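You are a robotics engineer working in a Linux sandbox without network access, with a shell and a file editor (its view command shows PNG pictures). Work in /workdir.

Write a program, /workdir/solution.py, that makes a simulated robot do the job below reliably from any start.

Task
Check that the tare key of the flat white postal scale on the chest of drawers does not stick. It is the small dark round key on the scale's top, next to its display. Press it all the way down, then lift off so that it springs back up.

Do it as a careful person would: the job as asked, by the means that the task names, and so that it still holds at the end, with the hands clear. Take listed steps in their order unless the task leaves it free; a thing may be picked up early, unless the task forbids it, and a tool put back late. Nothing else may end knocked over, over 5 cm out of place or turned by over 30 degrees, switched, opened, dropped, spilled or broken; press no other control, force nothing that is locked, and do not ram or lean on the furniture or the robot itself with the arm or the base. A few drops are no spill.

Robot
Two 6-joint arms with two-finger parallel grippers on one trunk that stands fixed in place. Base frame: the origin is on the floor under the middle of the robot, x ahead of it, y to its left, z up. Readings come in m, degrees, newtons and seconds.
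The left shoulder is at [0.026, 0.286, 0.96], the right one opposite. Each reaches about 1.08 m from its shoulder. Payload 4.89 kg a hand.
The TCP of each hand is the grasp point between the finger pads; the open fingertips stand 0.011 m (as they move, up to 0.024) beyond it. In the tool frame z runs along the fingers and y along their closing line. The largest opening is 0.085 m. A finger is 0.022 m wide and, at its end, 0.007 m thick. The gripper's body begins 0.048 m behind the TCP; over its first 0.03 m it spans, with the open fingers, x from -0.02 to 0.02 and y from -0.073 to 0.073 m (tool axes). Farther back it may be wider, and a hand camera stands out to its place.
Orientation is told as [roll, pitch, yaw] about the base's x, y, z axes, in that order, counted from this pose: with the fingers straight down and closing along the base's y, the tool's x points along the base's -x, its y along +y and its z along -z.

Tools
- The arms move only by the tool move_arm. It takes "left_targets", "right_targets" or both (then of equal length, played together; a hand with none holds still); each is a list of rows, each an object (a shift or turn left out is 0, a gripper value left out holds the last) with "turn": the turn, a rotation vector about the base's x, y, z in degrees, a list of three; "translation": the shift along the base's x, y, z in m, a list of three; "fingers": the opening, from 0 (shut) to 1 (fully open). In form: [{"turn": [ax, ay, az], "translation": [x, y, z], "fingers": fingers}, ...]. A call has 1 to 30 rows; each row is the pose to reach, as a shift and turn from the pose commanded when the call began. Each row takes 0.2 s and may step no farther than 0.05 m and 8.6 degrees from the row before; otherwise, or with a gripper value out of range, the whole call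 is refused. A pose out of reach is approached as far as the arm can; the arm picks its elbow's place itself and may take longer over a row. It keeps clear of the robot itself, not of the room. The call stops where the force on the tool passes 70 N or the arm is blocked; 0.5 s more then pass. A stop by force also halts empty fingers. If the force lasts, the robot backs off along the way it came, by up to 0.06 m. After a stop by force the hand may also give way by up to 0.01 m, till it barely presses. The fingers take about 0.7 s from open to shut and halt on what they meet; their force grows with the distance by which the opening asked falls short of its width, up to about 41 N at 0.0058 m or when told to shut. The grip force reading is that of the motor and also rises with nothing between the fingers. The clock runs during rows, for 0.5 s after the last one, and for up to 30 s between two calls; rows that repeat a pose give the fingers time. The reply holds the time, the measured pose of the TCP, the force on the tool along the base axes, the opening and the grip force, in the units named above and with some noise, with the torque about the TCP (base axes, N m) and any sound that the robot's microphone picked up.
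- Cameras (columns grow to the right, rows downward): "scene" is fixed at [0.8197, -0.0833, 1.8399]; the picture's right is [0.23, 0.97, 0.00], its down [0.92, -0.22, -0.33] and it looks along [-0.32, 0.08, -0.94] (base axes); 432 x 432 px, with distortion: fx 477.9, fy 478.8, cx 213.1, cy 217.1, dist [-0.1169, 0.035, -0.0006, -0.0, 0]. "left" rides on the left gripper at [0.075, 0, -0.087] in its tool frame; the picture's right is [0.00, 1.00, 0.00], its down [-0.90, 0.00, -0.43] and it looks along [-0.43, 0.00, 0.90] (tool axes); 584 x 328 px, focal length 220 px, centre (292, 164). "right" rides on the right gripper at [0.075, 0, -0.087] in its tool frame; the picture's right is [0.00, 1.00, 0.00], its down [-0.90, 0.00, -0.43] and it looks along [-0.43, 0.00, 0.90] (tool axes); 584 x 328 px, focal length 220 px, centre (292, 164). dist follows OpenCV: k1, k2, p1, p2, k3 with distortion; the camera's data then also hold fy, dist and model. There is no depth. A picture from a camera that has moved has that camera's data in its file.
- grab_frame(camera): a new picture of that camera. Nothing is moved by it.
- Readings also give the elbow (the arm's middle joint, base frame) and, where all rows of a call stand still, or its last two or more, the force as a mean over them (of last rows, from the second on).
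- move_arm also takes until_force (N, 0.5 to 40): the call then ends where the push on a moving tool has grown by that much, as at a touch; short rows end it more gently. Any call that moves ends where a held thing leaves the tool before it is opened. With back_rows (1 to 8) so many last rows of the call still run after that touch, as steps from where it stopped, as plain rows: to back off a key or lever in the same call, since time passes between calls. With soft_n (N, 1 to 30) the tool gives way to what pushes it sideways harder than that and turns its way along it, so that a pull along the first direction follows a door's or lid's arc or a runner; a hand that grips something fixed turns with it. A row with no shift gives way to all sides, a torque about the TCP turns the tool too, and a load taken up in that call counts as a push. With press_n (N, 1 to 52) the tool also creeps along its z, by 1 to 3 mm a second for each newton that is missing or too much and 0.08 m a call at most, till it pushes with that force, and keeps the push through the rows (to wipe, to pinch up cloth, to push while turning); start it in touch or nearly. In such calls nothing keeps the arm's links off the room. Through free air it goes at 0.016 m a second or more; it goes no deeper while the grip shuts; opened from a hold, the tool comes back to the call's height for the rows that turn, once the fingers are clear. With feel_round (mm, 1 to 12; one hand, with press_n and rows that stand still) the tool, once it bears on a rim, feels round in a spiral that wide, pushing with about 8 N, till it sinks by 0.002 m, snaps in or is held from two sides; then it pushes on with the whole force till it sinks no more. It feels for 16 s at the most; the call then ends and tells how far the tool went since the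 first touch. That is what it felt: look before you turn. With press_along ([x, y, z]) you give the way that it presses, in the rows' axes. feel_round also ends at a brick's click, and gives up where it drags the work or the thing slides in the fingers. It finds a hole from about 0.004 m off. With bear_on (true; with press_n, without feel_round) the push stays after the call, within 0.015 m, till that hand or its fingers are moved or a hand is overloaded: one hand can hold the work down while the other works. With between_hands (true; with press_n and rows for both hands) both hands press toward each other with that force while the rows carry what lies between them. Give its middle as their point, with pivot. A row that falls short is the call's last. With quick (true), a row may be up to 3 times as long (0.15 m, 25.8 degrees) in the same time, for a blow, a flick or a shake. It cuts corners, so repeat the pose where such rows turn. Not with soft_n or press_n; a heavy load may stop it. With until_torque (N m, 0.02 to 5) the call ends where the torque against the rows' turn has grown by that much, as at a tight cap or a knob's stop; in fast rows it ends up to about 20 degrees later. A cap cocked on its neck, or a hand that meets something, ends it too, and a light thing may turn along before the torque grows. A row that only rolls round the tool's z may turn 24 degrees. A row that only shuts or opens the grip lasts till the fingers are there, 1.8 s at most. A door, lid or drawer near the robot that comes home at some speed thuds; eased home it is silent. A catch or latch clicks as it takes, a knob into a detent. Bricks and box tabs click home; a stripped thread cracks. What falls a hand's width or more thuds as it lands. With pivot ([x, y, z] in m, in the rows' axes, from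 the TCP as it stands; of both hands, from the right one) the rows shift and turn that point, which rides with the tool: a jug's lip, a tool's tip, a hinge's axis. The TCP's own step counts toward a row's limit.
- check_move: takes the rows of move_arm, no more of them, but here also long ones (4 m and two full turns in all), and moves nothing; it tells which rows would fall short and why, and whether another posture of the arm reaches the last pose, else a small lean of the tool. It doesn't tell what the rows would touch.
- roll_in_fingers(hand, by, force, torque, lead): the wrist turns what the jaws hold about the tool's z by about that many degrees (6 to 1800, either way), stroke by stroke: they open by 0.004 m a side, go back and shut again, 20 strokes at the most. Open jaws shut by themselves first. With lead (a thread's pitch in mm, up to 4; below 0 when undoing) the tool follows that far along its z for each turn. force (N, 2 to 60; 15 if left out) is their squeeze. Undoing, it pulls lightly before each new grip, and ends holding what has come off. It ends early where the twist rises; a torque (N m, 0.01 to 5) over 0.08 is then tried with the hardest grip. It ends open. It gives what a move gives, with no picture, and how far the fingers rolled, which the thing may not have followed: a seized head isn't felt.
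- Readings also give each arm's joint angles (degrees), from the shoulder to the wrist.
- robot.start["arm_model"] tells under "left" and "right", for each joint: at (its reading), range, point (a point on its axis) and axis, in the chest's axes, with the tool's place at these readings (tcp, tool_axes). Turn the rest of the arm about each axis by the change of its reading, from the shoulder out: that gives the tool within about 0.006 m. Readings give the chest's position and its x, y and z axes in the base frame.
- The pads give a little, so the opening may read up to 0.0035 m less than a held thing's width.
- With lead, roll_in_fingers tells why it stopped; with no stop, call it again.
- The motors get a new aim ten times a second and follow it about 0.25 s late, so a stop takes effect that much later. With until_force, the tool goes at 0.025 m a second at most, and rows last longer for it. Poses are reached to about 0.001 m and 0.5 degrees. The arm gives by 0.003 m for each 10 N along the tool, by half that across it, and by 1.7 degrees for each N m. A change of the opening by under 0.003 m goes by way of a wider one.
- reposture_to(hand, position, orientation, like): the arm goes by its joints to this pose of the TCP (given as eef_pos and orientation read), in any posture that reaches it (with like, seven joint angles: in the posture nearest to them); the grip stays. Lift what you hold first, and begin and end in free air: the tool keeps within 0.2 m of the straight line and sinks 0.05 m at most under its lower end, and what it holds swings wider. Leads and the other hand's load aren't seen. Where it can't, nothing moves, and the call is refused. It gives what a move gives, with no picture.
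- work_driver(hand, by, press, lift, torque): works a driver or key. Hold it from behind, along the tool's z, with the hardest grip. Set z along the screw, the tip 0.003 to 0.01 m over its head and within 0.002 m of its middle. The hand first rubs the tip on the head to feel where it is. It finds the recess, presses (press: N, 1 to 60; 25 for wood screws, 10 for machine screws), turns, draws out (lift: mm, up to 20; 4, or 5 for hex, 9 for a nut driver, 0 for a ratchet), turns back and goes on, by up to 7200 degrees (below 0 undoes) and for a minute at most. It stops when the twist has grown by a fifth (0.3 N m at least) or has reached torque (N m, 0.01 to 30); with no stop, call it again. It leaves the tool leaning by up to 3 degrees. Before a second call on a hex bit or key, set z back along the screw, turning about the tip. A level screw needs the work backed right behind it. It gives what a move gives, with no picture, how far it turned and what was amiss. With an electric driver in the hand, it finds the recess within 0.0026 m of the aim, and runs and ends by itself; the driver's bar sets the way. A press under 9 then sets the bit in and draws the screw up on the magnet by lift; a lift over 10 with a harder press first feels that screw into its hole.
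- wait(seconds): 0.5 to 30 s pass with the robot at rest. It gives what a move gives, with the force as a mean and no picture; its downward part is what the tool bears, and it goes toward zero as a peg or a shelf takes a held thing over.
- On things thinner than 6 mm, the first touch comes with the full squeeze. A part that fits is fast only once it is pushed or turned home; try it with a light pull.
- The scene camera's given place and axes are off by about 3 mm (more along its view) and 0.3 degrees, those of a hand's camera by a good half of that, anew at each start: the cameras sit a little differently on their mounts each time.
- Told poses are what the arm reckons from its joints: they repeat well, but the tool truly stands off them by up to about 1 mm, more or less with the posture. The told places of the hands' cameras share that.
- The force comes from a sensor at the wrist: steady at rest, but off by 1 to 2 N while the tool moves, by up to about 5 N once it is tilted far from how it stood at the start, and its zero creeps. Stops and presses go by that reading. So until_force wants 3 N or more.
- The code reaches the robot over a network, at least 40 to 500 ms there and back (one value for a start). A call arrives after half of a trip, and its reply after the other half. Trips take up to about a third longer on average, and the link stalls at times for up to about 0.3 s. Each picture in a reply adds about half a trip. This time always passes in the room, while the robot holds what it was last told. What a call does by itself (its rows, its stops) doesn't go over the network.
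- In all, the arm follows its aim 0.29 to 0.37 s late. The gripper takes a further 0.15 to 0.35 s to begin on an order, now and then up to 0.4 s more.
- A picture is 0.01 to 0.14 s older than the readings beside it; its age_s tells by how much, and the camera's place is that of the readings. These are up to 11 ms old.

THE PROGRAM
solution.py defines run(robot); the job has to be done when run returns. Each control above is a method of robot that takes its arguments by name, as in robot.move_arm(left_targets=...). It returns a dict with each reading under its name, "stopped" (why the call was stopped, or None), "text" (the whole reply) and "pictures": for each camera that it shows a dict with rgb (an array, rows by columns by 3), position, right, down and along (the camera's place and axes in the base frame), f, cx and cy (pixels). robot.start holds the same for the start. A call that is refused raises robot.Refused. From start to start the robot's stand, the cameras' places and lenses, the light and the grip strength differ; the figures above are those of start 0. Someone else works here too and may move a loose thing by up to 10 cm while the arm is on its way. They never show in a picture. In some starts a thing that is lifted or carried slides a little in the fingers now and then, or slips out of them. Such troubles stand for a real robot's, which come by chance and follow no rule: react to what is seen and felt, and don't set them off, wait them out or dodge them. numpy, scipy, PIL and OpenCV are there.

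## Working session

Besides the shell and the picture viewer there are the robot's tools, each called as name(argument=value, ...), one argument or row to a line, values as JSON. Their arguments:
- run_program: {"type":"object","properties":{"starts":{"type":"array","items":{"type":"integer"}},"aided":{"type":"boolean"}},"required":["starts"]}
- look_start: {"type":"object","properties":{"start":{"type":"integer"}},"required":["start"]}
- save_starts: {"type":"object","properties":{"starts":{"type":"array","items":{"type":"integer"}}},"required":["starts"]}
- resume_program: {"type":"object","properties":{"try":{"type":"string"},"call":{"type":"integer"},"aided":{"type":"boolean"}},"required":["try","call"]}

Start 0 reads:
time_s: 0.0
left_eef_pos: [0.4364, 0.1841, 1.2593]
left_orientation: [-0.1, 0.0, -0.1]
left_wrist_force: [0.0, 0.0, 0.0]
left_torque: [0.0, 0.0, 0.0]
left_grip_width: 0.0851
left_grip_force: 0.0
left_joint angles: [14.5, -6.8, 0.0, 79.1, 72.3, 89.9, 14.4]
left_elbow: [0.0101, 0.4261, 1.382]
right_eef_pos: [0.4394, -0.1778, 1.2478]
right_orientation: [0.0, 0.0, 0.0]
right_wrist_force: [0.0, 0.0, 0.0]
right_torque: [0.0, 0.0, 0.0]
right_grip_width: 0.0851
right_grip_force: 0.0
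right_joint angles: [15.2, -6.4, 0.0, 80.5, 74.1, 90.0, 15.3]
right_elbow: [0.013, -0.4261, 1.382]
chest position: [0.0001, 0.0001, 0.9601]
chest axes: [[1.0, -0.0002, 0.0], [0.0002, 1.0, 0.0], [0.0, 0.0, 1.0]]
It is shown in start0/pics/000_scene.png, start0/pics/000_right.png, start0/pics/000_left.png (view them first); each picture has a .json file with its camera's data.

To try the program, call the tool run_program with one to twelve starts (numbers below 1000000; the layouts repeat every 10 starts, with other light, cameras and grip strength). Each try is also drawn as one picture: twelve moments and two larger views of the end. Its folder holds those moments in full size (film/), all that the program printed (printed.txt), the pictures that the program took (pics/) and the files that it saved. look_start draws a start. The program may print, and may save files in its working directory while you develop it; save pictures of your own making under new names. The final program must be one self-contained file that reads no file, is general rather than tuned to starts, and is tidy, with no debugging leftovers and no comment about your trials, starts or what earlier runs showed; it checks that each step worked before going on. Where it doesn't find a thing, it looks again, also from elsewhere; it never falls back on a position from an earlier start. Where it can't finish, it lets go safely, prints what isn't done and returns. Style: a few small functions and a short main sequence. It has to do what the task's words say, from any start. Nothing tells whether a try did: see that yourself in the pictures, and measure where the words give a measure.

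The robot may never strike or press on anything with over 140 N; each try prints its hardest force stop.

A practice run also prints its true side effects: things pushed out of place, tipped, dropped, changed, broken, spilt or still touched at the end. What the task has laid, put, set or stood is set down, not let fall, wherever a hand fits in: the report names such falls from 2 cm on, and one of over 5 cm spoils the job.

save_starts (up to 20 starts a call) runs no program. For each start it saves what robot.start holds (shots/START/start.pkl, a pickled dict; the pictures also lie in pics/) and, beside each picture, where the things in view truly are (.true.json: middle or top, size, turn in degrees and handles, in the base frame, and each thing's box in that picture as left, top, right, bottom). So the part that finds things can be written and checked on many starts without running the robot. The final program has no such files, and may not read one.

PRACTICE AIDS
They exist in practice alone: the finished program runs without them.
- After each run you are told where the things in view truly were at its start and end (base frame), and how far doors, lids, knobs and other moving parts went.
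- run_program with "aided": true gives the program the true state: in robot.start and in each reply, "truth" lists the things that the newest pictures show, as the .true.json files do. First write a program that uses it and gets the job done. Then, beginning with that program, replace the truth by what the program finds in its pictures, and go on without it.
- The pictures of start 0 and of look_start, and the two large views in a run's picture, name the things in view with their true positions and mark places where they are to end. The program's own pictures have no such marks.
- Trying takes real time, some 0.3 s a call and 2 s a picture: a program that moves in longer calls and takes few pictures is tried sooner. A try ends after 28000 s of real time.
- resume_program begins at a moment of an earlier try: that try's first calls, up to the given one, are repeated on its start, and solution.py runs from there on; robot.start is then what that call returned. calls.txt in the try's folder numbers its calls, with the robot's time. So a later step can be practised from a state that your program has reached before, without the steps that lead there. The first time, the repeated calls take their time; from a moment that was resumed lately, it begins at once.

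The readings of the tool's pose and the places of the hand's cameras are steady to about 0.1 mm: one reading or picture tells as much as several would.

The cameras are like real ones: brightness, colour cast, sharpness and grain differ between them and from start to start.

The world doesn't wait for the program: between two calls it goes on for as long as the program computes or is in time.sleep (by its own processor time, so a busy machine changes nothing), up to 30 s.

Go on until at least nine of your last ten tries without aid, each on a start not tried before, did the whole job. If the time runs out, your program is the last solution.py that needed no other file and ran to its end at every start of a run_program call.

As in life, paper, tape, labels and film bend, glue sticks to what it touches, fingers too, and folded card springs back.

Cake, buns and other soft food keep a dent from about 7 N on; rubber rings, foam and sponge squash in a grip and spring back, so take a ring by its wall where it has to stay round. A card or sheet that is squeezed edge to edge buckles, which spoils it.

```bash
cd /workdir; ls -laR . | head -50; cat start0/pics/*.json
```

```text
.:
total 16
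drwxr-xr-x  4 agent agent 4096 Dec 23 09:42 .
drwxr-xr-x 22 root  root  4096 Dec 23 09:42 ..
drwxr-xr-x  2 agent agent 4096 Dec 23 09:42 pics
drwxr-xr-x  3 agent agent 4096 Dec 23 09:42 start0

./pics:
total 8
drwxr-xr-x 2 agent agent 4096 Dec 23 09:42 .
drwxr-xr-x 4 agent agent 4096 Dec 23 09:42 ..

./start0:
total 12
drwxr-xr-x 3 agent agent 4096 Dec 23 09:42 .
drwxr-xr-x 4 agent agent 4096 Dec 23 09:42 ..
drwxr-xr-x 2 agent agent 4096 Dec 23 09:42 pics

./start0/pics:
total 716
drwxr-xr-x 2 agent agent   4096 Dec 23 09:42 .
drwxr-xr-x 3 agent agent   4096 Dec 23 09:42 ..
-rw-r--r-- 1 agent agent    193 Jan  1  1970 000_left.json
-rw-r--r-- 1 agent agent 260148 Jan  1  1970 000_left.png
-rw-r--r-- 1 agent agent    196 Jan  1  1970 000_right.json
-rw-r--r-- 1 agent agent 202782 Jan  1  1970 000_right.png
-rw-r--r-- 1 agent agent    274 Jan  1  1970 000_scene.json
-rw-r--r-- 1 agent agent 242156 Jan  1  1970 000_scene.png
{"position": [0.3613, 0.1864, 1.3457], "right": [0.0011, 1.0, 0.0], "down": [0.9033, -0.0009, 0.4291], "along": [0.4291, -0.0004, -0.9033], "f": 219.6, "cx": 292.0, "cy": 164.0, "age_s": 0.045}{"position": [0.3639, -0.1774, 1.3354], "right": [0.0007, 1.0, 0.0005], "down": [0.9034, -0.0008, 0.4288], "along": [0.4288, 0.0002, -0.9034], "f": 219.6, "cx": 292.0, "cy": 164.0, "age_s": 0.038}{"position": [0.8197, -0.0833, 1.8399], "right": [0.2288, 0.9735, 0.0], "down": [0.9178, -0.2158, -0.3333], "along": [-0.3245, 0.0763, -0.9428], "f": 477.9, "cx": 213.1, "cy": 217.1, "fy": 478.8, "dist": [-0.1169, 0.035, -0.0006, -0.0, 0], "model": "radial", "age_s": 0.076}
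```

View /workdir/start0/pics/000_scene.png

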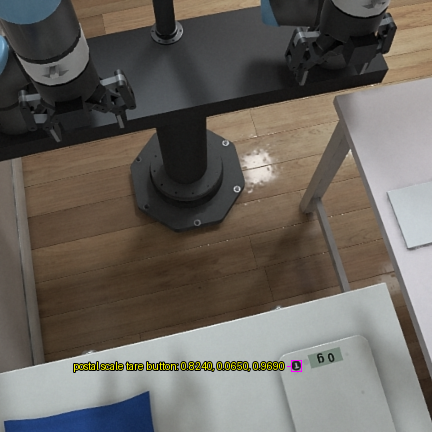

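View /workdir/start0/pics/000_right.png

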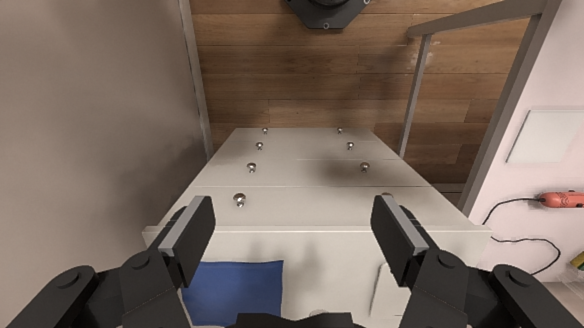

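View /workdir/start0/pics/000_left.png

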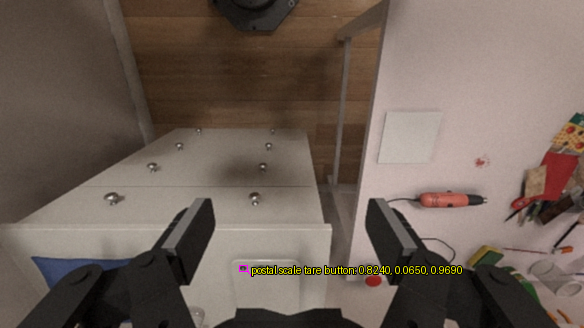

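save_starts(
  starts=[0,1,2,3,4,5,6,7,8,9,10,11,12,13,14,15,16,17,18,19],
)

```text
shots/0: start.pkl, pics/000_scene.true.json, pics/000_right.true.json, pics/000_left.true.json
shots/1: start.pkl, pics/000_scene.true.json, pics/000_right.true.json, pics/000_left.true.json
shots/2: start.pkl, pics/000_scene.true.json, pics/000_right.true.json, pics/000_left.true.json
shots/3: start.pkl, pics/000_scene.true.json, pics/000_right.true.json, pics/000_left.true.json
shots/4: start.pkl, pics/000_scene.true.json, pics/000_right.true.json, pics/000_left.true.json
shots/5: start.pkl, pics/000_scene.true.json, pics/000_right.true.json, pics/000_left.true.json
shots/6: start.pkl, pics/000_scene.true.json, pics/000_right.true.json, pics/000_left.true.json
shots/7: start.pkl, pics/000_scene.true.json, pics/000_right.true.json, pics/000_left.true.json
shots/8: start.pkl, pics/000_scene.true.json, pics/000_right.true.json, pics/000_left.true.json
shots/9: start.pkl, pics/000_scene.true.json, pics/000_right.true.json, pics/000_left.true.json
shots/10: start.pkl, pics/000_scene.true.json, pics/000_right.true.json, pics/000_left.true.json
shots/11: start.pkl, pics/000_scene.true.json, pics/000_right.true.json, pics/000_left.true.json
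shots/12: start.pkl, pics/000_scene.true.json, pics/000_right.true.json, pics/000_left.true.json
shots/13: start.pkl, pics/000_scene.true.json, pics/000_right.true.json, pics/000_left.true.json
shots/14: start.pkl, pics/000_scene.true.json, pics/000_right.true.json, pics/000_left.true.json
shots/15: start.pkl, pics/000_scene.true.json, pics/000_right.true.json, pics/000_left.true.json
shots/16: start.pkl, pics/000_scene.true.json, pics/000_right.true.json, pics/000_left.true.json
shots/17: start.pkl, pics/000_scene.true.json, pics/000_right.true.json, pics/000_left.true.json
shots/18: start.pkl, pics/000_scene.true.json, pics/000_right.true.json, pics/000_left.true.json
shots/19: start.pkl, pics/000_scene.true.json, pics/000_right.true.json, pics/000_left.true.json
```

```bash
cd /workdir; ls shots/0 shots/0/pics; cat shots/0/pics/*true.json; echo; python3 -c "
import pickle,json,numpy as np
s=pickle.load(open('shots/0/start.pkl','rb'))
for k,v in s.items():
    if k=='pictures':
        for c,p in v.items(): print(c,{a:(b if a!='rgb' else b.shape) for a,b in p.items()})
    else: print(k,repr(v))
for i in range(20):
    s=pickle.load(open(f'shots/{i}/start.pkl','rb'))
    print(i,s['left_eef_pos'],s['left_orientation'],s['right_eef_pos'],s['right_orientation'],s['chest position'] if 'chest position' in s else '', s['pictures']['scene']['position'],s['pictures']['scene']['rgb'].shape)
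    for c in ['scene','left','right']:
        print('   ',c,open(f'shots/{i}/pics/000_{c}.true.json').read().replace('\n','').replace('  ',''))
"
```

```text
shots/0:
pics
start.pkl

shots/0/pics:
000_left.json
000_left.png
000_left.true.json
000_right.json
000_right.png
000_right.true.json
000_scene.json
000_scene.png
000_scene.true.json
{"time_s": 0.0, "things": [{"name": "postal scale tare button", "centre": [0.824, 0.065, 0.969], "handles": [[0.824, 0.065, 0.971]], "moves": "slides", "axis": [0.0, 0.0, -1.0], "now": -0.0, "shut_open": [0.0, 0.002], "box": [239, 265, 247, 271]}]}{"time_s": 0.0, "things": [{"name": "postal scale tare button", "centre": [0.824, 0.065, 0.969], "handles": [[0.824, 0.065, 0.971]], "moves": "slides", "axis": [0.0, 0.0, -1.0], "now": -0.0, "shut_open": [0.0, 0.002]}]}{"time_s": 0.0, "things": [{"name": "postal scale tare button", "centre": [0.824, 0.065, 0.969], "handles": [[0.824, 0.065, 0.971]], "moves": "slides", "axis": [0.0, 0.0, -1.0], "now": -0.0, "shut_open": [0.0, 0.002], "box": [291, 360, 301, 371]}]}
stopped None
text 'time_s: 0.0\nleft_eef_pos: [0.4364, 0.1841, 1.2593]\nleft_orientation: [-0.1, 0.0, -0.1]\nleft_wrist_force: [0.0, 0.0, 0.0]\nleft_torque: [0.0, 0.0, 0.0]\nleft_grip_width: 0.0851\nleft_grip_force: 0.0\nleft_joint angles: [14.5, -6.8, 0.0, 79.1, 72.3, 89.9, 14.4]\nleft_elbow: [0.0101, 0.4261, 1.382]\nright_eef_pos: [0.4394, -0.1778, 1.2478]\nright_orientation: [0.0, 0.0, 0.0]\nright_wrist_force: [0.0, 0.0, 0.0]\nright_torque: [0.0, 0.0, 0.0]\nright_grip_width: 0.0851\nright_grip_force: 0.0\nright_joint angles: [15.2, -6.4, 0.0, 80.5, 74.1, 90.0, 15.3]\nright_elbow: [0.013, -0.4261, 1.382]\nchest position: [0.0001, 0.0001, 0.9601]\nchest axes: [[1.0, -0.0002, 0.0], [0.0002, 1.0, 0.0], [0.0, 0.0, 1.0]]'
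time_s 0.0
left_eef_pos [0.4364, 0.1841, 1.2593]
left_orientation [-0.1, 0.0, -0.1]
left_wrist_force [0.0, 0.0, 0.0]
left_torque [0.0, 0.0, 0.0]
left_grip_width 0.0851
left_grip_force 0.0
left_joint angles [14.5, -6.8, 0.0, 79.1, 72.3, 89.9, 14.4]
left_elbow [0.0101, 0.4261, 1.382]
right_eef_pos [0.4394, -0.1778, 1.2478]
right_orientation [0.0, 0.0, 0.0]
right_wrist_force [0.0, 0.0, 0.0]
right_torque [0.0, 0.0, 0.0]
right_grip_width 0.0851
right_grip_force 0.0
right_joint angles [15.2, -6.4, 0.0, 80.5, 74.1, 90.0, 15.3]
right_elbow [0.013, -0.4261, 1.382]
chest position [0.0001, 0.0001, 0.9601]
chest axes [[1.0, -0.0002, 0.0], [0.0002, 1.0, 0.0], [0.0, 0.0, 1.0]]
scene {'position': array([ 0.8197, -0.0833,  1.8399]), 'right': array([0.2288, 0.9735, 0.    ]), 'down': array([ 0.9178, -0.2158, -0.3333]), 'along': array([-0.3245,  0.0763, -0.9428]), 'f': 477.9, 'cx': 213.1, 'cy': 217.1, 'fy': 478.8, 'dist': array([-0.1169,  0.035 , -0.0006, -0.    ,  0.    ]), 'model': 'radial', 'age_s': 0.076, 'rgb': (432, 432, 3)}
right {'position': array([ 0.3639, -0.1774,  1.3354]), 'right': array([7.e-04, 1.e+00, 5.e-04]), 'down': array([ 9.034e-01, -8.000e-04,  4.288e-01]), 'along': array([ 4.288e-01,  2.000e-04, -9.034e-01]), 'f': 219.6, 'cx': 292.0, 'cy': 164.0, 'age_s': 0.038, 'rgb': (328, 584, 3)}
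left {'position': array([0.3613, 0.1864, 1.3457]), 'right': array([0.0011, 1.    , 0.    ]), 'down': array([ 9.033e-01, -9.000e-04,  4.291e-01]), 'along': array([ 4.291e-01, -4.000e-04, -9.033e-01]), 'f': 219.6, 'cx': 292.0, 'cy': 164.0, 'age_s': 0.045, 'rgb': (328, 584, 3)}
arm_model {'left': {'at': [14.46, -6.79, 0.0, 79.06, 72.28, 89.94, 14.4], 'range': [[-170.0, 170.0], [-95.0, 112.0], [0.0, 0.0], [2.0, 164.0], [-66.0, 273.0], [-170.0, 170.0], [-175.0, 175.0]], 'point': [[0.06, 0.42, 0.0], [0.0256, 0.2864, 0.0], [0.0256, 0.2864, 0.0], [0.0096, 0.4258, 0.422], [0.3711, 0.3326, 0.5414], [0.3394, 0.2096, 0.5414], [0.4363, 0.1845, 0.4414]], 'axis': [[0.0, 0.0, -1.0], [0.2496, 0.9683, 0.0], [0.0, 0.0, 0.0], [0.2496, 0.9683, 0.0], [-0.2496, -0.9683, 0.0], [0.9683, -0.2496, 0.0003], [0.0, 0.001, 1.0]], 'slides': [False, False, False, False, False, False, False], 'tcp': [0.4363, 0.1844, 0.2994], 'tool_axes': [[-1.0, 0.001, 0.0], [0.001, 1.0, -0.001], [0.0, -0.001, -1.0]]}, 'right': {'at': [15.24, -6.38, 0.0, 80.5, 74.1, 90.01, 15.26], 'range': [[-170.0, 170.0], [-95.0, 112.0], [0.0, 0.0], [2.0, 164.0], [-66.0, 273.0], [-170.0, 170.0], [-175.0, 175.0]], 'point': [[0.06, -0.42, 0.0], [0.0237, -0.2869, 0.0], [0.0237, -0.2869, 0.0], [0.0126, -0.4257, 0.4224], [0.3764, -0.3266, 0.5296], [0.343, -0.204, 0.5296], [0.4395, -0.1778, 0.4295]], 'axis': [[0.0, 0.0, 1.0], [-0.2628, 0.9648, 0.0], [0.0, 0.0, 0.0], [-0.2628, 0.9648, 0.0], [0.2628, -0.9648, 0.0], [-0.9648, -0.2628, 0.0005], [-0.0004, -0.0003, -1.0]], 'slides': [False, False, False, False, False, False, False], 'tcp': [0.4394, -0.1778, 0.2875], 'tool_axes': [[-1.0, 0.0003, 0.0004], [0.0003, 1.0, -0.0003], [-0.0004, -0.0003, -1.0]]}}
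0 [0.4364, 0.1841, 1.2593] [-0.1, 0.0, -0.1] [0.4394, -0.1778, 1.2478] [0.0, 0.0, 0.0] [0.0001, 0.0001, 0.9601] [ 0.8197 -0.0833  1.8399] (432, 432, 3)
    scene {"time_s": 0.0, "things": [{"name": "postal scale tare button", "centre": [0.824, 0.065, 0.969], "handles": [[0.824, 0.065, 0.971]], "moves": "slides", "axis": [0.0, 0.0, -1.0], "now": -0.0, "shut_open": [0.0, 0.002], "box": [291, 360, 301, 371]}]}
    left {"time_s": 0.0, "things": [{"name": "postal scale tare button", "centre": [0.824, 0.065, 0.969], "handles": [[0.824, 0.065, 0.971]], "moves": "slides", "axis": [0.0, 0.0, -1.0], "now": -0.0, "shut_open": [0.0, 0.002], "box": [239, 265, 247, 271]}]}
    right {"time_s": 0.0, "things": [{"name": "postal scale tare button", "centre": [0.824, 0.065, 0.969], "handles": [[0.824, 0.065, 0.971]], "moves": "slides", "axis": [0.0, 0.0, -1.0], "now": -0.0, "shut_open": [0.0, 0.002]}]}
1 [0.4484, 0.1551, 1.2385] [0.0, 0.0, 0.0] [0.5246, -0.1979, 1.1748] [0.0, 0.0, 0.0] [0.0001, 0.0, 0.9602] [ 0.7232 -0.3055  1.812 ] (432, 432, 3)
    scene {"time_s": 0.0, "things": [{"name": "postal scale tare button", "centre": [0.874, 0.015, 0.969], "handles": [[0.874, 0.015, 0.971]], "moves": "slides", "axis": [0.0, 0.0, -1.0], "now": -0.0, "shut_open": [0.0, 0.002], "box": [312, 264, 322, 274]}]}
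    left {"time_s": 0.0, "things": [{"name": "postal scale tare button", "centre": [0.874, 0.015, 0.969], "handles": [[0.874, 0.015, 0.971]], "moves": "slides", "axis": [0.0, 0.0, -1.0], "now": -0.0, "shut_open": [0.0, 0.002], "box": [231, 282, 239, 288]}]}
    right {"time_s": 0.0, "things": [{"name": "postal scale tare button", "centre": [0.874, 0.015, 0.969], "handles": [[0.874, 0.015, 0.971]], "moves": "slides", "axis": [0.0, 0.0, -1.0], "now": -0.0, "shut_open": [0.0, 0.002], "box": [393, 287, 402, 293]}]}
2 [0.501, 0.2515, 1.2402] [0.0, -0.1, 0.0] [0.5204, -0.2083, 1.1876] [0.0, 0.0, 0.0] [-0.0, 0.0001, 0.96] [ 0.7605 -0.0603  1.8644] (432, 432, 3)
    scene {"time_s": 0.0, "things": [{"name": "postal scale tare button", "centre": [0.824, 0.015, 0.969], "handles": [[0.824, 0.015, 0.971]], "moves": "slides", "axis": [0.0, 0.0, -1.0], "now": -0.0, "shut_open": [0.0, 0.002], "box": [259, 338, 269, 348]}]}
    left {"time_s": 0.0, "things": [{"name": "postal scale tare button", "centre": [0.824, 0.015, 0.969], "handles": [[0.824, 0.015, 0.971]], "moves": "slides", "axis": [0.0, 0.0, -1.0], "now": -0.0, "shut_open": [0.0, 0.002]}]}
    right {"time_s": 0.0, "things": [{"name": "postal scale tare button", "centre": [0.824, 0.015, 0.969], "handles": [[0.824, 0.015, 0.971]], "moves": "slides", "axis": [0.0, 0.0, -1.0], "now": -0.0, "shut_open": [0.0, 0.002]}]}
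3 [0.5157, 0.2203, 1.1882] [0.1, 0.0, 0.1] [0.3777, -0.0886, 1.2417] [-0.1, 0.0, 0.0] [0.0, -0.0001, 0.96] [0.7191 0.3059 1.8174] (432, 432, 3)
    scene {"time_s": 0.0, "things": [{"name": "postal scale tare button", "centre": [0.824, 0.065, 0.969], "handles": [[0.824, 0.065, 0.971]], "moves": "slides", "axis": [0.0, 0.0, -1.0], "now": -0.0, "shut_open": [0.0, 0.002], "box": [103, 335, 114, 346]}]}
    left {"time_s": 0.0, "things": [{"name": "postal scale tare button", "centre": [0.824, 0.065, 0.969], "handles": [[0.824, 0.065, 0.971]], "moves": "slides", "axis": [0.0, 0.0, -1.0], "now": -0.0, "shut_open": [0.0, 0.002], "box": [210, 267, 219, 274]}]}
    right {"time_s": 0.0, "things": [{"name": "postal scale tare button", "centre": [0.824, 0.065, 0.969], "handles": [[0.824, 0.065, 0.971]], "moves": "slides", "axis": [0.0, 0.0, -1.0], "now": -0.0, "shut_open": [0.0, 0.002], "box": [349, 286, 356, 291]}]}
4 [0.5538, 0.2426, 1.1697] [0.0, 0.0, 0.1] [0.5355, -0.1658, 1.1632] [0.0, 0.0, -0.1] [-0.0001, 0.0, 0.9601] [1.     0.0451 2.1467] (432, 432, 3)
    scene {"time_s": 0.0, "things": [{"name": "postal scale tare button", "centre": [0.874, 0.015, 0.969], "handles": [[0.874, 0.015, 0.971]], "moves": "slides", "axis": [0.0, 0.0, -1.0], "now": -0.0, "shut_open": [0.0, 0.002], "box": [198, 301, 206, 309]}]}
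    left {"time_s": 0.0, "things": [{"name": "postal scale tare button", "centre": [0.874, 0.015, 0.969], "handles": [[0.874, 0.015, 0.971]], "moves": "slides", "axis": [0.0, 0.0, -1.0], "now": -0.0, "shut_open": [0.0, 0.002]}]}
    right {"time_s": 0.0, "things": [{"name": "postal scale tare button", "centre": [0.874, 0.015, 0.969], "handles": [[0.874, 0.015, 0.971]], "moves": "slides", "axis": [0.0, 0.0, -1.0], "now": -0.0, "shut_open": [0.0, 0.002], "box": [380, 289, 389, 296]}]}
5 [0.5292, 0.1846, 1.1626] [0.0, -0.1, -0.1] [0.5043, -0.2446, 1.1547] [0.0, 0.0, 0.0] [0.0001, 0.0001, 0.9601] [ 0.7544 -0.0836  1.8319] (432, 432, 3)
    scene {"time_s": 0.0, "things": [{"name": "postal scale tare button", "centre": [0.824, 0.015, 0.969], "handles": [[0.824, 0.015, 0.971]], "moves": "slides", "axis": [0.0, 0.0, -1.0], "now": -0.0, "shut_open": [0.0, 0.002], "box": [271, 320, 281, 329]}, {"name": "postal scale", "centre": [0.91, 0.07, 0.959], "size": [0.17, 0.22, 0.018], "yaw": -90.0, "tilt": 0, "foot_top_z": [0.95, 0.968], "box": [258, 300, 370, 433]}]}
    left {"time_s": 0.0, "things": [{"name": "postal scale tare button", "centre": [0.824, 0.015, 0.969], "handles": [[0.824, 0.015, 0.971]], "moves": "slides", "axis": [0.0, 0.0, -1.0], "now": -0.0, "shut_open": [0.0, 0.002], "box": [198, 273, 208, 280]}, {"name": "postal scale", "centre": [0.91, 0.07, 0.959], "size": [0.17, 0.22, 0.018], "yaw": -90.0, "tilt": 0, "foot_top_z": [0.95, 0.968], "box": [191, 265, 279, 328]}]}
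    right {"time_s": 0.0, "things": [{"name": "postal scale tare button", "centre": [0.824, 0.015, 0.969], "handles": [[0.824, 0.015, 0.971]], "moves": "slides", "axis": [0.0, 0.0, -1.0], "now": -0.0, "shut_open": [0.0, 0.002]}, {"name": "postal scale", "centre": [0.91, 0.07, 0.959], "size": [0.17, 0.22, 0.018], "yaw": -90.0, "tilt": 0, "foot_top_z": [0.95, 0.968], "box": [448, 322, 460, 328]}]}
6 [0.495, 0.2633, 1.2443] [-0.1, 0.0, 0.1] [0.5404, -0.1496, 1.1584] [0.0, 0.0, 0.0] [0.0001, 0.0, 0.96] [0.7608 0.0351 1.8542] (432, 432, 3)
    scene {"time_s": 0.0, "things": [{"name": "postal scale tare button", "centre": [0.824, 0.065, 0.969], "handles": [[0.824, 0.065, 0.971]], "moves": "slides", "axis": [0.0, 0.0, -1.0], "now": -0.0, "shut_open": [0.0, 0.002], "box": [224, 336, 233, 345]}]}
    left {"time_s": 0.0, "things": [{"name": "postal scale tare button", "centre": [0.824, 0.065, 0.969], "handles": [[0.824, 0.065, 0.971]], "moves": "slides", "axis": [0.0, 0.0, -1.0], "now": -0.0, "shut_open": [0.0, 0.002], "box": [202, 252, 209, 258]}]}
    right {"time_s": 0.0, "things": [{"name": "postal scale tare button", "centre": [0.824, 0.065, 0.969], "handles": [[0.824, 0.065, 0.971]], "moves": "slides", "axis": [0.0, 0.0, -1.0], "now": -0.0, "shut_open": [0.0, 0.002]}]}
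7 [0.4364, 0.185, 1.2547] [0.0, 0.1, 0.0] [0.5077, -0.2373, 1.2231] [0.0, 0.0, 0.0] [0.0, 0.0001, 0.9601] [ 0.7809 -0.0621  1.8915] (432, 432, 3)
    scene {"time_s": 0.0, "things": [{"name": "postal scale tare button", "centre": [0.874, 0.015, 0.969], "handles": [[0.874, 0.015, 0.971]], "moves": "slides", "axis": [0.0, 0.0, -1.0], "now": -0.0, "shut_open": [0.0, 0.002], "box": [238, 346, 245, 353]}]}
    left {"time_s": 0.0, "things": [{"name": "postal scale tare button", "centre": [0.874, 0.015, 0.969], "handles": [[0.874, 0.015, 0.971]], "moves": "slides", "axis": [0.0, 0.0, -1.0], "now": -0.0, "shut_open": [0.0, 0.002], "box": [223, 280, 230, 286]}]}
    right {"time_s": 0.0, "things": [{"name": "postal scale tare button", "centre": [0.874, 0.015, 0.969], "handles": [[0.874, 0.015, 0.971]], "moves": "slides", "axis": [0.0, 0.0, -1.0], "now": -0.0, "shut_open": [0.0, 0.002]}]}
8 [0.5254, 0.2844, 1.225] [0.1, 0.1, 0.0] [0.4441, -0.1669, 1.2288] [0.0, -0.1, 0.0] [0.0, -0.0, 0.96] [0.6592 0.1702 1.8754] (432, 432, 3)
    scene {"time_s": 0.0, "things": [{"name": "postal scale tare button", "centre": [0.824, 0.015, 0.969], "handles": [[0.824, 0.015, 0.971]], "moves": "slides", "axis": [0.0, 0.0, -1.0], "now": -0.0, "shut_open": [0.0, 0.002], "box": [109, 300, 119, 310]}]}
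    left {"time_s": 0.0, "things": [{"name": "postal scale tare button", "centre": [0.824, 0.015, 0.969], "handles": [[0.824, 0.015, 0.971]], "moves": "slides", "axis": [0.0, 0.0, -1.0], "now": -0.0, "shut_open": [0.0, 0.002]}]}
    right {"time_s": 0.0, "things": [{"name": "postal scale tare button", "centre": [0.824, 0.015, 0.969], "handles": [[0.824, 0.015, 0.971]], "moves": "slides", "axis": [0.0, 0.0, -1.0], "now": -0.0, "shut_open": [0.0, 0.002], "box": [367, 274, 375, 280]}]}
9 [0.4124, 0.2332, 1.2569] [0.0, 0.0, 0.0] [0.4595, -0.1181, 1.1884] [0.0, -0.1, 0.0] [-0.0001, -0.0001, 0.9599] [ 0.6811 -0.003   1.868 ] (432, 432, 3)
    scene {"time_s": 0.0, "things": [{"name": "postal scale tare button", "centre": [0.824, 0.065, 0.969], "handles": [[0.824, 0.065, 0.971]], "moves": "slides", "axis": [0.0, 0.0, -1.0], "now": -0.0, "shut_open": [0.0, 0.002], "box": [251, 335, 259, 343]}]}
    left {"time_s": 0.0, "things": [{"name": "postal scale tare button", "centre": [0.824, 0.065, 0.969], "handles": [[0.824, 0.065, 0.971]], "moves": "slides", "axis": [0.0, 0.0, -1.0], "now": -0.0, "shut_open": [0.0, 0.002], "box": [221, 271, 228, 277]}]}
    right {"time_s": 0.0, "things": [{"name": "postal scale tare button", "centre": [0.824, 0.065, 0.969], "handles": [[0.824, 0.065, 0.971]], "moves": "slides", "axis": [0.0, 0.0, -1.0], "now": -0.0, "shut_open": [0.0, 0.002], "box": [375, 286, 384, 292]}]}
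10 [0.5001, 0.2533, 1.2312] [0.1, 0.0, 0.0] [0.3736, -0.1047, 1.2482] [0.0, 0.0, 0.0] [0.0001, -0.0, 0.9601] [0.7238 0.0459 1.8739] (432, 432, 3)
    scene {"time_s": 0.0, "things": [{"name": "postal scale tare button", "centre": [0.824, 0.065, 0.969], "handles": [[0.824, 0.065, 0.971]], "moves": "slides", "axis": [0.0, 0.0, -1.0], "now": -0.0, "shut_open": [0.0, 0.002], "box": [204, 317, 211, 325]}]}
    left {"time_s": 0.0, "things": [{"name": "postal scale tare button", "centre": [0.824, 0.065, 0.969], "handles": [[0.824, 0.065, 0.971]], "moves": "slides", "axis": [0.0, 0.0, -1.0], "now": -0.0, "shut_open": [0.0, 0.002], "box": [203, 255, 211, 262]}]}
    right {"time_s": 0.0, "things": [{"name": "postal scale tare button", "centre": [0.824, 0.065, 0.969], "handles": [[0.824, 0.065, 0.971]], "moves": "slides", "axis": [0.0, 0.0, -1.0], "now": -0.0, "shut_open": [0.0, 0.002], "box": [356, 286, 363, 291]}]}
11 [0.5246, 0.198, 1.1697] [0.0, 0.0, 0.0] [0.4473, -0.1569, 1.2507] [0.0, 0.0, 0.0] [-0.0001, 0.0, 0.9601] [ 0.7351 -0.0113  1.8723] (432, 432, 3)
    scene {"time_s": 0.0, "things": [{"name": "postal scale tare button", "centre": [0.874, 0.015, 0.969], "handles": [[0.874, 0.015, 0.971]], "moves": "slides", "axis": [0.0, 0.0, -1.0], "now": -0.0, "shut_open": [0.0, 0.002], "box": [187, 317, 195, 325]}]}
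    left {"time_s": 0.0, "things": [{"name": "postal scale tare button", "centre": [0.874, 0.015, 0.969], "handles": [[0.874, 0.015, 0.971]], "moves": "slides", "axis": [0.0, 0.0, -1.0], "now": -0.0, "shut_open": [0.0, 0.002], "box": [196, 289, 205, 296]}]}
    right {"time_s": 0.0, "things": [{"name": "postal scale tare button", "centre": [0.874, 0.015, 0.969], "handles": [[0.874, 0.015, 0.971]], "moves": "slides", "axis": [0.0, 0.0, -1.0], "now": -0.0, "shut_open": [0.0, 0.002], "box": [357, 277, 364, 282]}]}
12 [0.4332, 0.1918, 1.258] [-0.1, 0.0, 0.0] [0.4501, -0.1505, 1.2173] [0.0, -0.1, 0.0] [-0.0, -0.0001, 0.9599] [0.8428 0.1613 1.8185] (432, 432, 3)
    scene {"time_s": 0.0, "things": [{"name": "postal scale tare button", "centre": [0.824, 0.015, 0.969], "handles": [[0.824, 0.015, 0.971]], "moves": "slides", "axis": [0.0, 0.0, -1.0], "now": -0.0, "shut_open": [0.0, 0.002], "box": [128, 359, 139, 370]}]}
    left {"time_s": 0.0, "things": [{"name": "postal scale tare button", "centre": [0.824, 0.015, 0.969], "handles": [[0.824, 0.015, 0.971]], "moves": "slides", "axis": [0.0, 0.0, -1.0], "now": -0.0, "shut_open": [0.0, 0.002], "box": [217, 266, 224, 272]}]}
    right {"time_s": 0.0, "things": [{"name": "postal scale tare button", "centre": [0.824, 0.015, 0.969], "handles": [[0.824, 0.015, 0.971]], "moves": "slides", "axis": [0.0, 0.0, -1.0], "now": -0.0, "shut_open": [0.0, 0.002], "box": [362, 277, 370, 284]}]}
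13 [0.4778, 0.2932, 1.2368] [0.0, 0.1, 0.1] [0.536, -0.1632, 1.1534] [0.0, 0.1, 0.0] [0.0, -0.0, 0.9599] [0.8659 0.2791 1.816 ] (432, 432, 3)
    scene {"time_s": 0.0, "things": [{"name": "postal scale tare button", "centre": [0.824, 0.065, 0.969], "handles": [[0.824, 0.065, 0.971]], "moves": "slides", "axis": [0.0, 0.0, -1.0], "now": -0.0, "shut_open": [0.0, 0.002], "box": [108, 338, 119, 349]}]}
    left {"time_s": 0.0, "things": [{"name": "postal scale tare button", "centre": [0.824, 0.065, 0.969], "handles": [[0.824, 0.065, 0.971]], "moves": "slides", "axis": [0.0, 0.0, -1.0], "now": -0.0, "shut_open": [0.0, 0.002]}]}
    right {"time_s": 0.0, "things": [{"name": "postal scale tare button", "centre": [0.824, 0.065, 0.969], "handles": [[0.824, 0.065, 0.971]], "moves": "slides", "axis": [0.0, 0.0, -1.0], "now": -0.0, "shut_open": [0.0, 0.002]}]}
14 [0.508, 0.2372, 1.208] [0.0, 0.0, 0.0] [0.5091, -0.2344, 1.2159] [0.0, 0.0, 0.0] [-0.0, -0.0, 0.9601] [ 0.8263 -0.2742  1.8184] (432, 432, 3)
    scene {"time_s": 0.0, "things": [{"name": "postal scale tare button", "centre": [0.874, 0.015, 0.969], "handles": [[0.874, 0.015, 0.971]], "moves": "slides", "axis": [0.0, 0.0, -1.0], "now": -0.0, "shut_open": [0.0, 0.002], "box": [283, 328, 293, 339]}]}
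    left {"time_s": 0.0, "things": [{"name": "postal scale tare button", "centre": [0.874, 0.015, 0.969], "handles": [[0.874, 0.015, 0.971]], "moves": "slides", "axis": [0.0, 0.0, -1.0], "now": -0.0, "shut_open": [0.0, 0.002]}]}
    right {"time_s": 0.0, "things": [{"name": "postal scale tare button", "centre": [0.874, 0.015, 0.969], "handles": [[0.874, 0.015, 0.971]], "moves": "slides", "axis": [0.0, 0.0, -1.0], "now": -0.0, "shut_open": [0.0, 0.002]}]}
15 [0.5009, 0.2514, 1.2371] [0.0, 0.0, 0.0] [0.433, -0.1931, 1.2552] [0.0, 0.0, 0.0] [0.0002, 0.0001, 0.96] [ 0.7663 -0.2152  1.8427] (432, 432, 3)
    scene {"time_s": 0.0, "things": [{"name": "postal scale tare button", "centre": [0.824, 0.015, 0.969], "handles": [[0.824, 0.015, 0.971]], "moves": "slides", "axis": [0.0, 0.0, -1.0], "now": -0.0, "shut_open": [0.0, 0.002], "box": [271, 335, 282, 345]}]}
    left {"time_s": 0.0, "things": [{"name": "postal scale tare button", "centre": [0.824, 0.015, 0.969], "handles": [[0.824, 0.015, 0.971]], "moves": "slides", "axis": [0.0, 0.0, -1.0], "now": -0.0, "shut_open": [0.0, 0.002]}]}
    right {"time_s": 0.0, "things": [{"name": "postal scale tare button", "centre": [0.824, 0.015, 0.969], "handles": [[0.824, 0.015, 0.971]], "moves": "slides", "axis": [0.0, 0.0, -1.0], "now": -0.0, "shut_open": [0.0, 0.002], "box": [372, 267, 380, 273]}]}
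16 [0.4798, 0.29, 1.2407] [0.0, 0.0, 0.0] [0.3669, -0.127, 1.2592] [0.0, -0.1, 0.0] [-0.0, -0.0002, 0.96] [ 0.7939 -0.137   1.8518] (432, 432, 3)
    scene {"time_s": 0.0, "things": [{"name": "postal scale tare button", "centre": [0.824, 0.065, 0.969], "handles": [[0.824, 0.065, 0.971]], "moves": "slides", "axis": [0.0, 0.0, -1.0], "now": -0.0, "shut_open": [0.0, 0.002], "box": [304, 355, 314, 365]}]}
    left {"time_s": 0.0, "things": [{"name": "postal scale tare button", "centre": [0.824, 0.065, 0.969], "handles": [[0.824, 0.065, 0.971]], "moves": "slides", "axis": [0.0, 0.0, -1.0], "now": -0.0, "shut_open": [0.0, 0.002]}]}
    right {"time_s": 0.0, "things": [{"name": "postal scale tare button", "centre": [0.824, 0.065, 0.969], "handles": [[0.824, 0.065, 0.971]], "moves": "slides", "axis": [0.0, 0.0, -1.0], "now": -0.0, "shut_open": [0.0, 0.002], "box": [362, 284, 369, 289]}]}
17 [0.5211, 0.2062, 1.1519] [0.0, 0.0, 0.0] [0.4411, -0.1741, 1.2503] [0.0, 0.0, 0.0] [-0.0001, 0.0, 0.96] [ 0.8547 -0.15    1.8415] (432, 432, 3)
    scene {"time_s": 0.0, "things": [{"name": "postal scale tare button", "centre": [0.874, 0.015, 0.969], "handles": [[0.874, 0.015, 0.971]], "moves": "slides", "axis": [0.0, 0.0, -1.0], "now": -0.0, "shut_open": [0.0, 0.002], "box": [303, 348, 314, 360]}]}
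    left {"time_s": 0.0, "things": [{"name": "postal scale tare button", "centre": [0.874, 0.015, 0.969], "handles": [[0.874, 0.015, 0.971]], "moves": "slides", "axis": [0.0, 0.0, -1.0], "now": -0.0, "shut_open": [0.0, 0.002], "box": [188, 300, 198, 307]}]}
    right {"time_s": 0.0, "things": [{"name": "postal scale tare button", "centre": [0.874, 0.015, 0.969], "handles": [[0.874, 0.015, 0.971]], "moves": "slides", "axis": [0.0, 0.0, -1.0], "now": -0.0, "shut_open": [0.0, 0.002], "box": [364, 280, 371, 286]}]}
18 [0.4353, 0.1888, 1.2486] [0.0, -0.1, 0.0] [0.5112, -0.23, 1.1561] [0.0, 0.0, 0.0] [-0.0001, -0.0, 0.96] [ 0.7933 -0.143   1.8553] (432, 432, 3)
    scene {"time_s": 0.0, "things": [{"name": "postal scale tare button", "centre": [0.824, 0.015, 0.969], "handles": [[0.824, 0.015, 0.971]], "moves": "slides", "axis": [0.0, 0.0, -1.0], "now": -0.0, "shut_open": [0.0, 0.002], "box": [268, 347, 278, 358]}]}
    left {"time_s": 0.0, "things": [{"name": "postal scale tare button", "centre": [0.824, 0.015, 0.969], "handles": [[0.824, 0.015, 0.971]], "moves": "slides", "axis": [0.0, 0.0, -1.0], "now": -0.0, "shut_open": [0.0, 0.002], "box": [216, 270, 224, 275]}]}
    right {"time_s": 0.0, "things": [{"name": "postal scale tare button", "centre": [0.824, 0.015, 0.969], "handles": [[0.824, 0.015, 0.971]], "moves": "slides", "axis": [0.0, 0.0, -1.0], "now": -0.0, "shut_open": [0.0, 0.002]}]}
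19 [0.507, 0.2381, 1.1699] [0.0, 0.1, -0.1] [0.5153, -0.2204, 1.1883] [0.1, 0.0, 0.0] [-0.0001, 0.0001, 0.9598] [ 0.7765 -0.0643  1.8412] (432, 432, 3)
    scene {"time_s": 0.0, "things": [{"name": "postal scale tare button", "centre": [0.824, 0.065, 0.969], "handles": [[0.824, 0.065, 0.971]], "moves": "slides", "axis": [0.0, 0.0, -1.0], "now": -0.0, "shut_open": [0.0, 0.002], "box": [282, 312, 291, 322]}]}
    left {"time_s": 0.0, "things": [{"name": "postal scale tare button", "centre": [0.824, 0.065, 0.969], "handles": [[0.824, 0.065, 0.971]], "moves": "slides", "axis": [0.0, 0.0, -1.0], "now": -0.0, "shut_open": [0.0, 0.002], "box": [199, 277, 208, 284]}]}
    right {"time_s": 0.0, "things": [{"name": "postal scale tare button", "centre": [0.824, 0.065, 0.969], "handles": [[0.824, 0.065, 0.971]], "moves": "slides", "axis": [0.0, 0.0, -1.0], "now": -0.0, "shut_open": [0.0, 0.002]}]}
```

```bash
cd /workdir; python3 -c "
import pickle,json,numpy as np
from PIL import Image
for b in range(2):
    W=Image.new('RGB',(432*4,432*3))
    for j in range(10):
        i=b*10+j
        s=pickle.load(open(f'shots/{i}/start.pkl','rb'))
        W.paste(Image.fromarray(s['pictures']['scene']['rgb']),(432*(j%4),432*(j//4)))
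    W.save(f'/tmp/m{b}.png')
"
```

```text
(no output)
```

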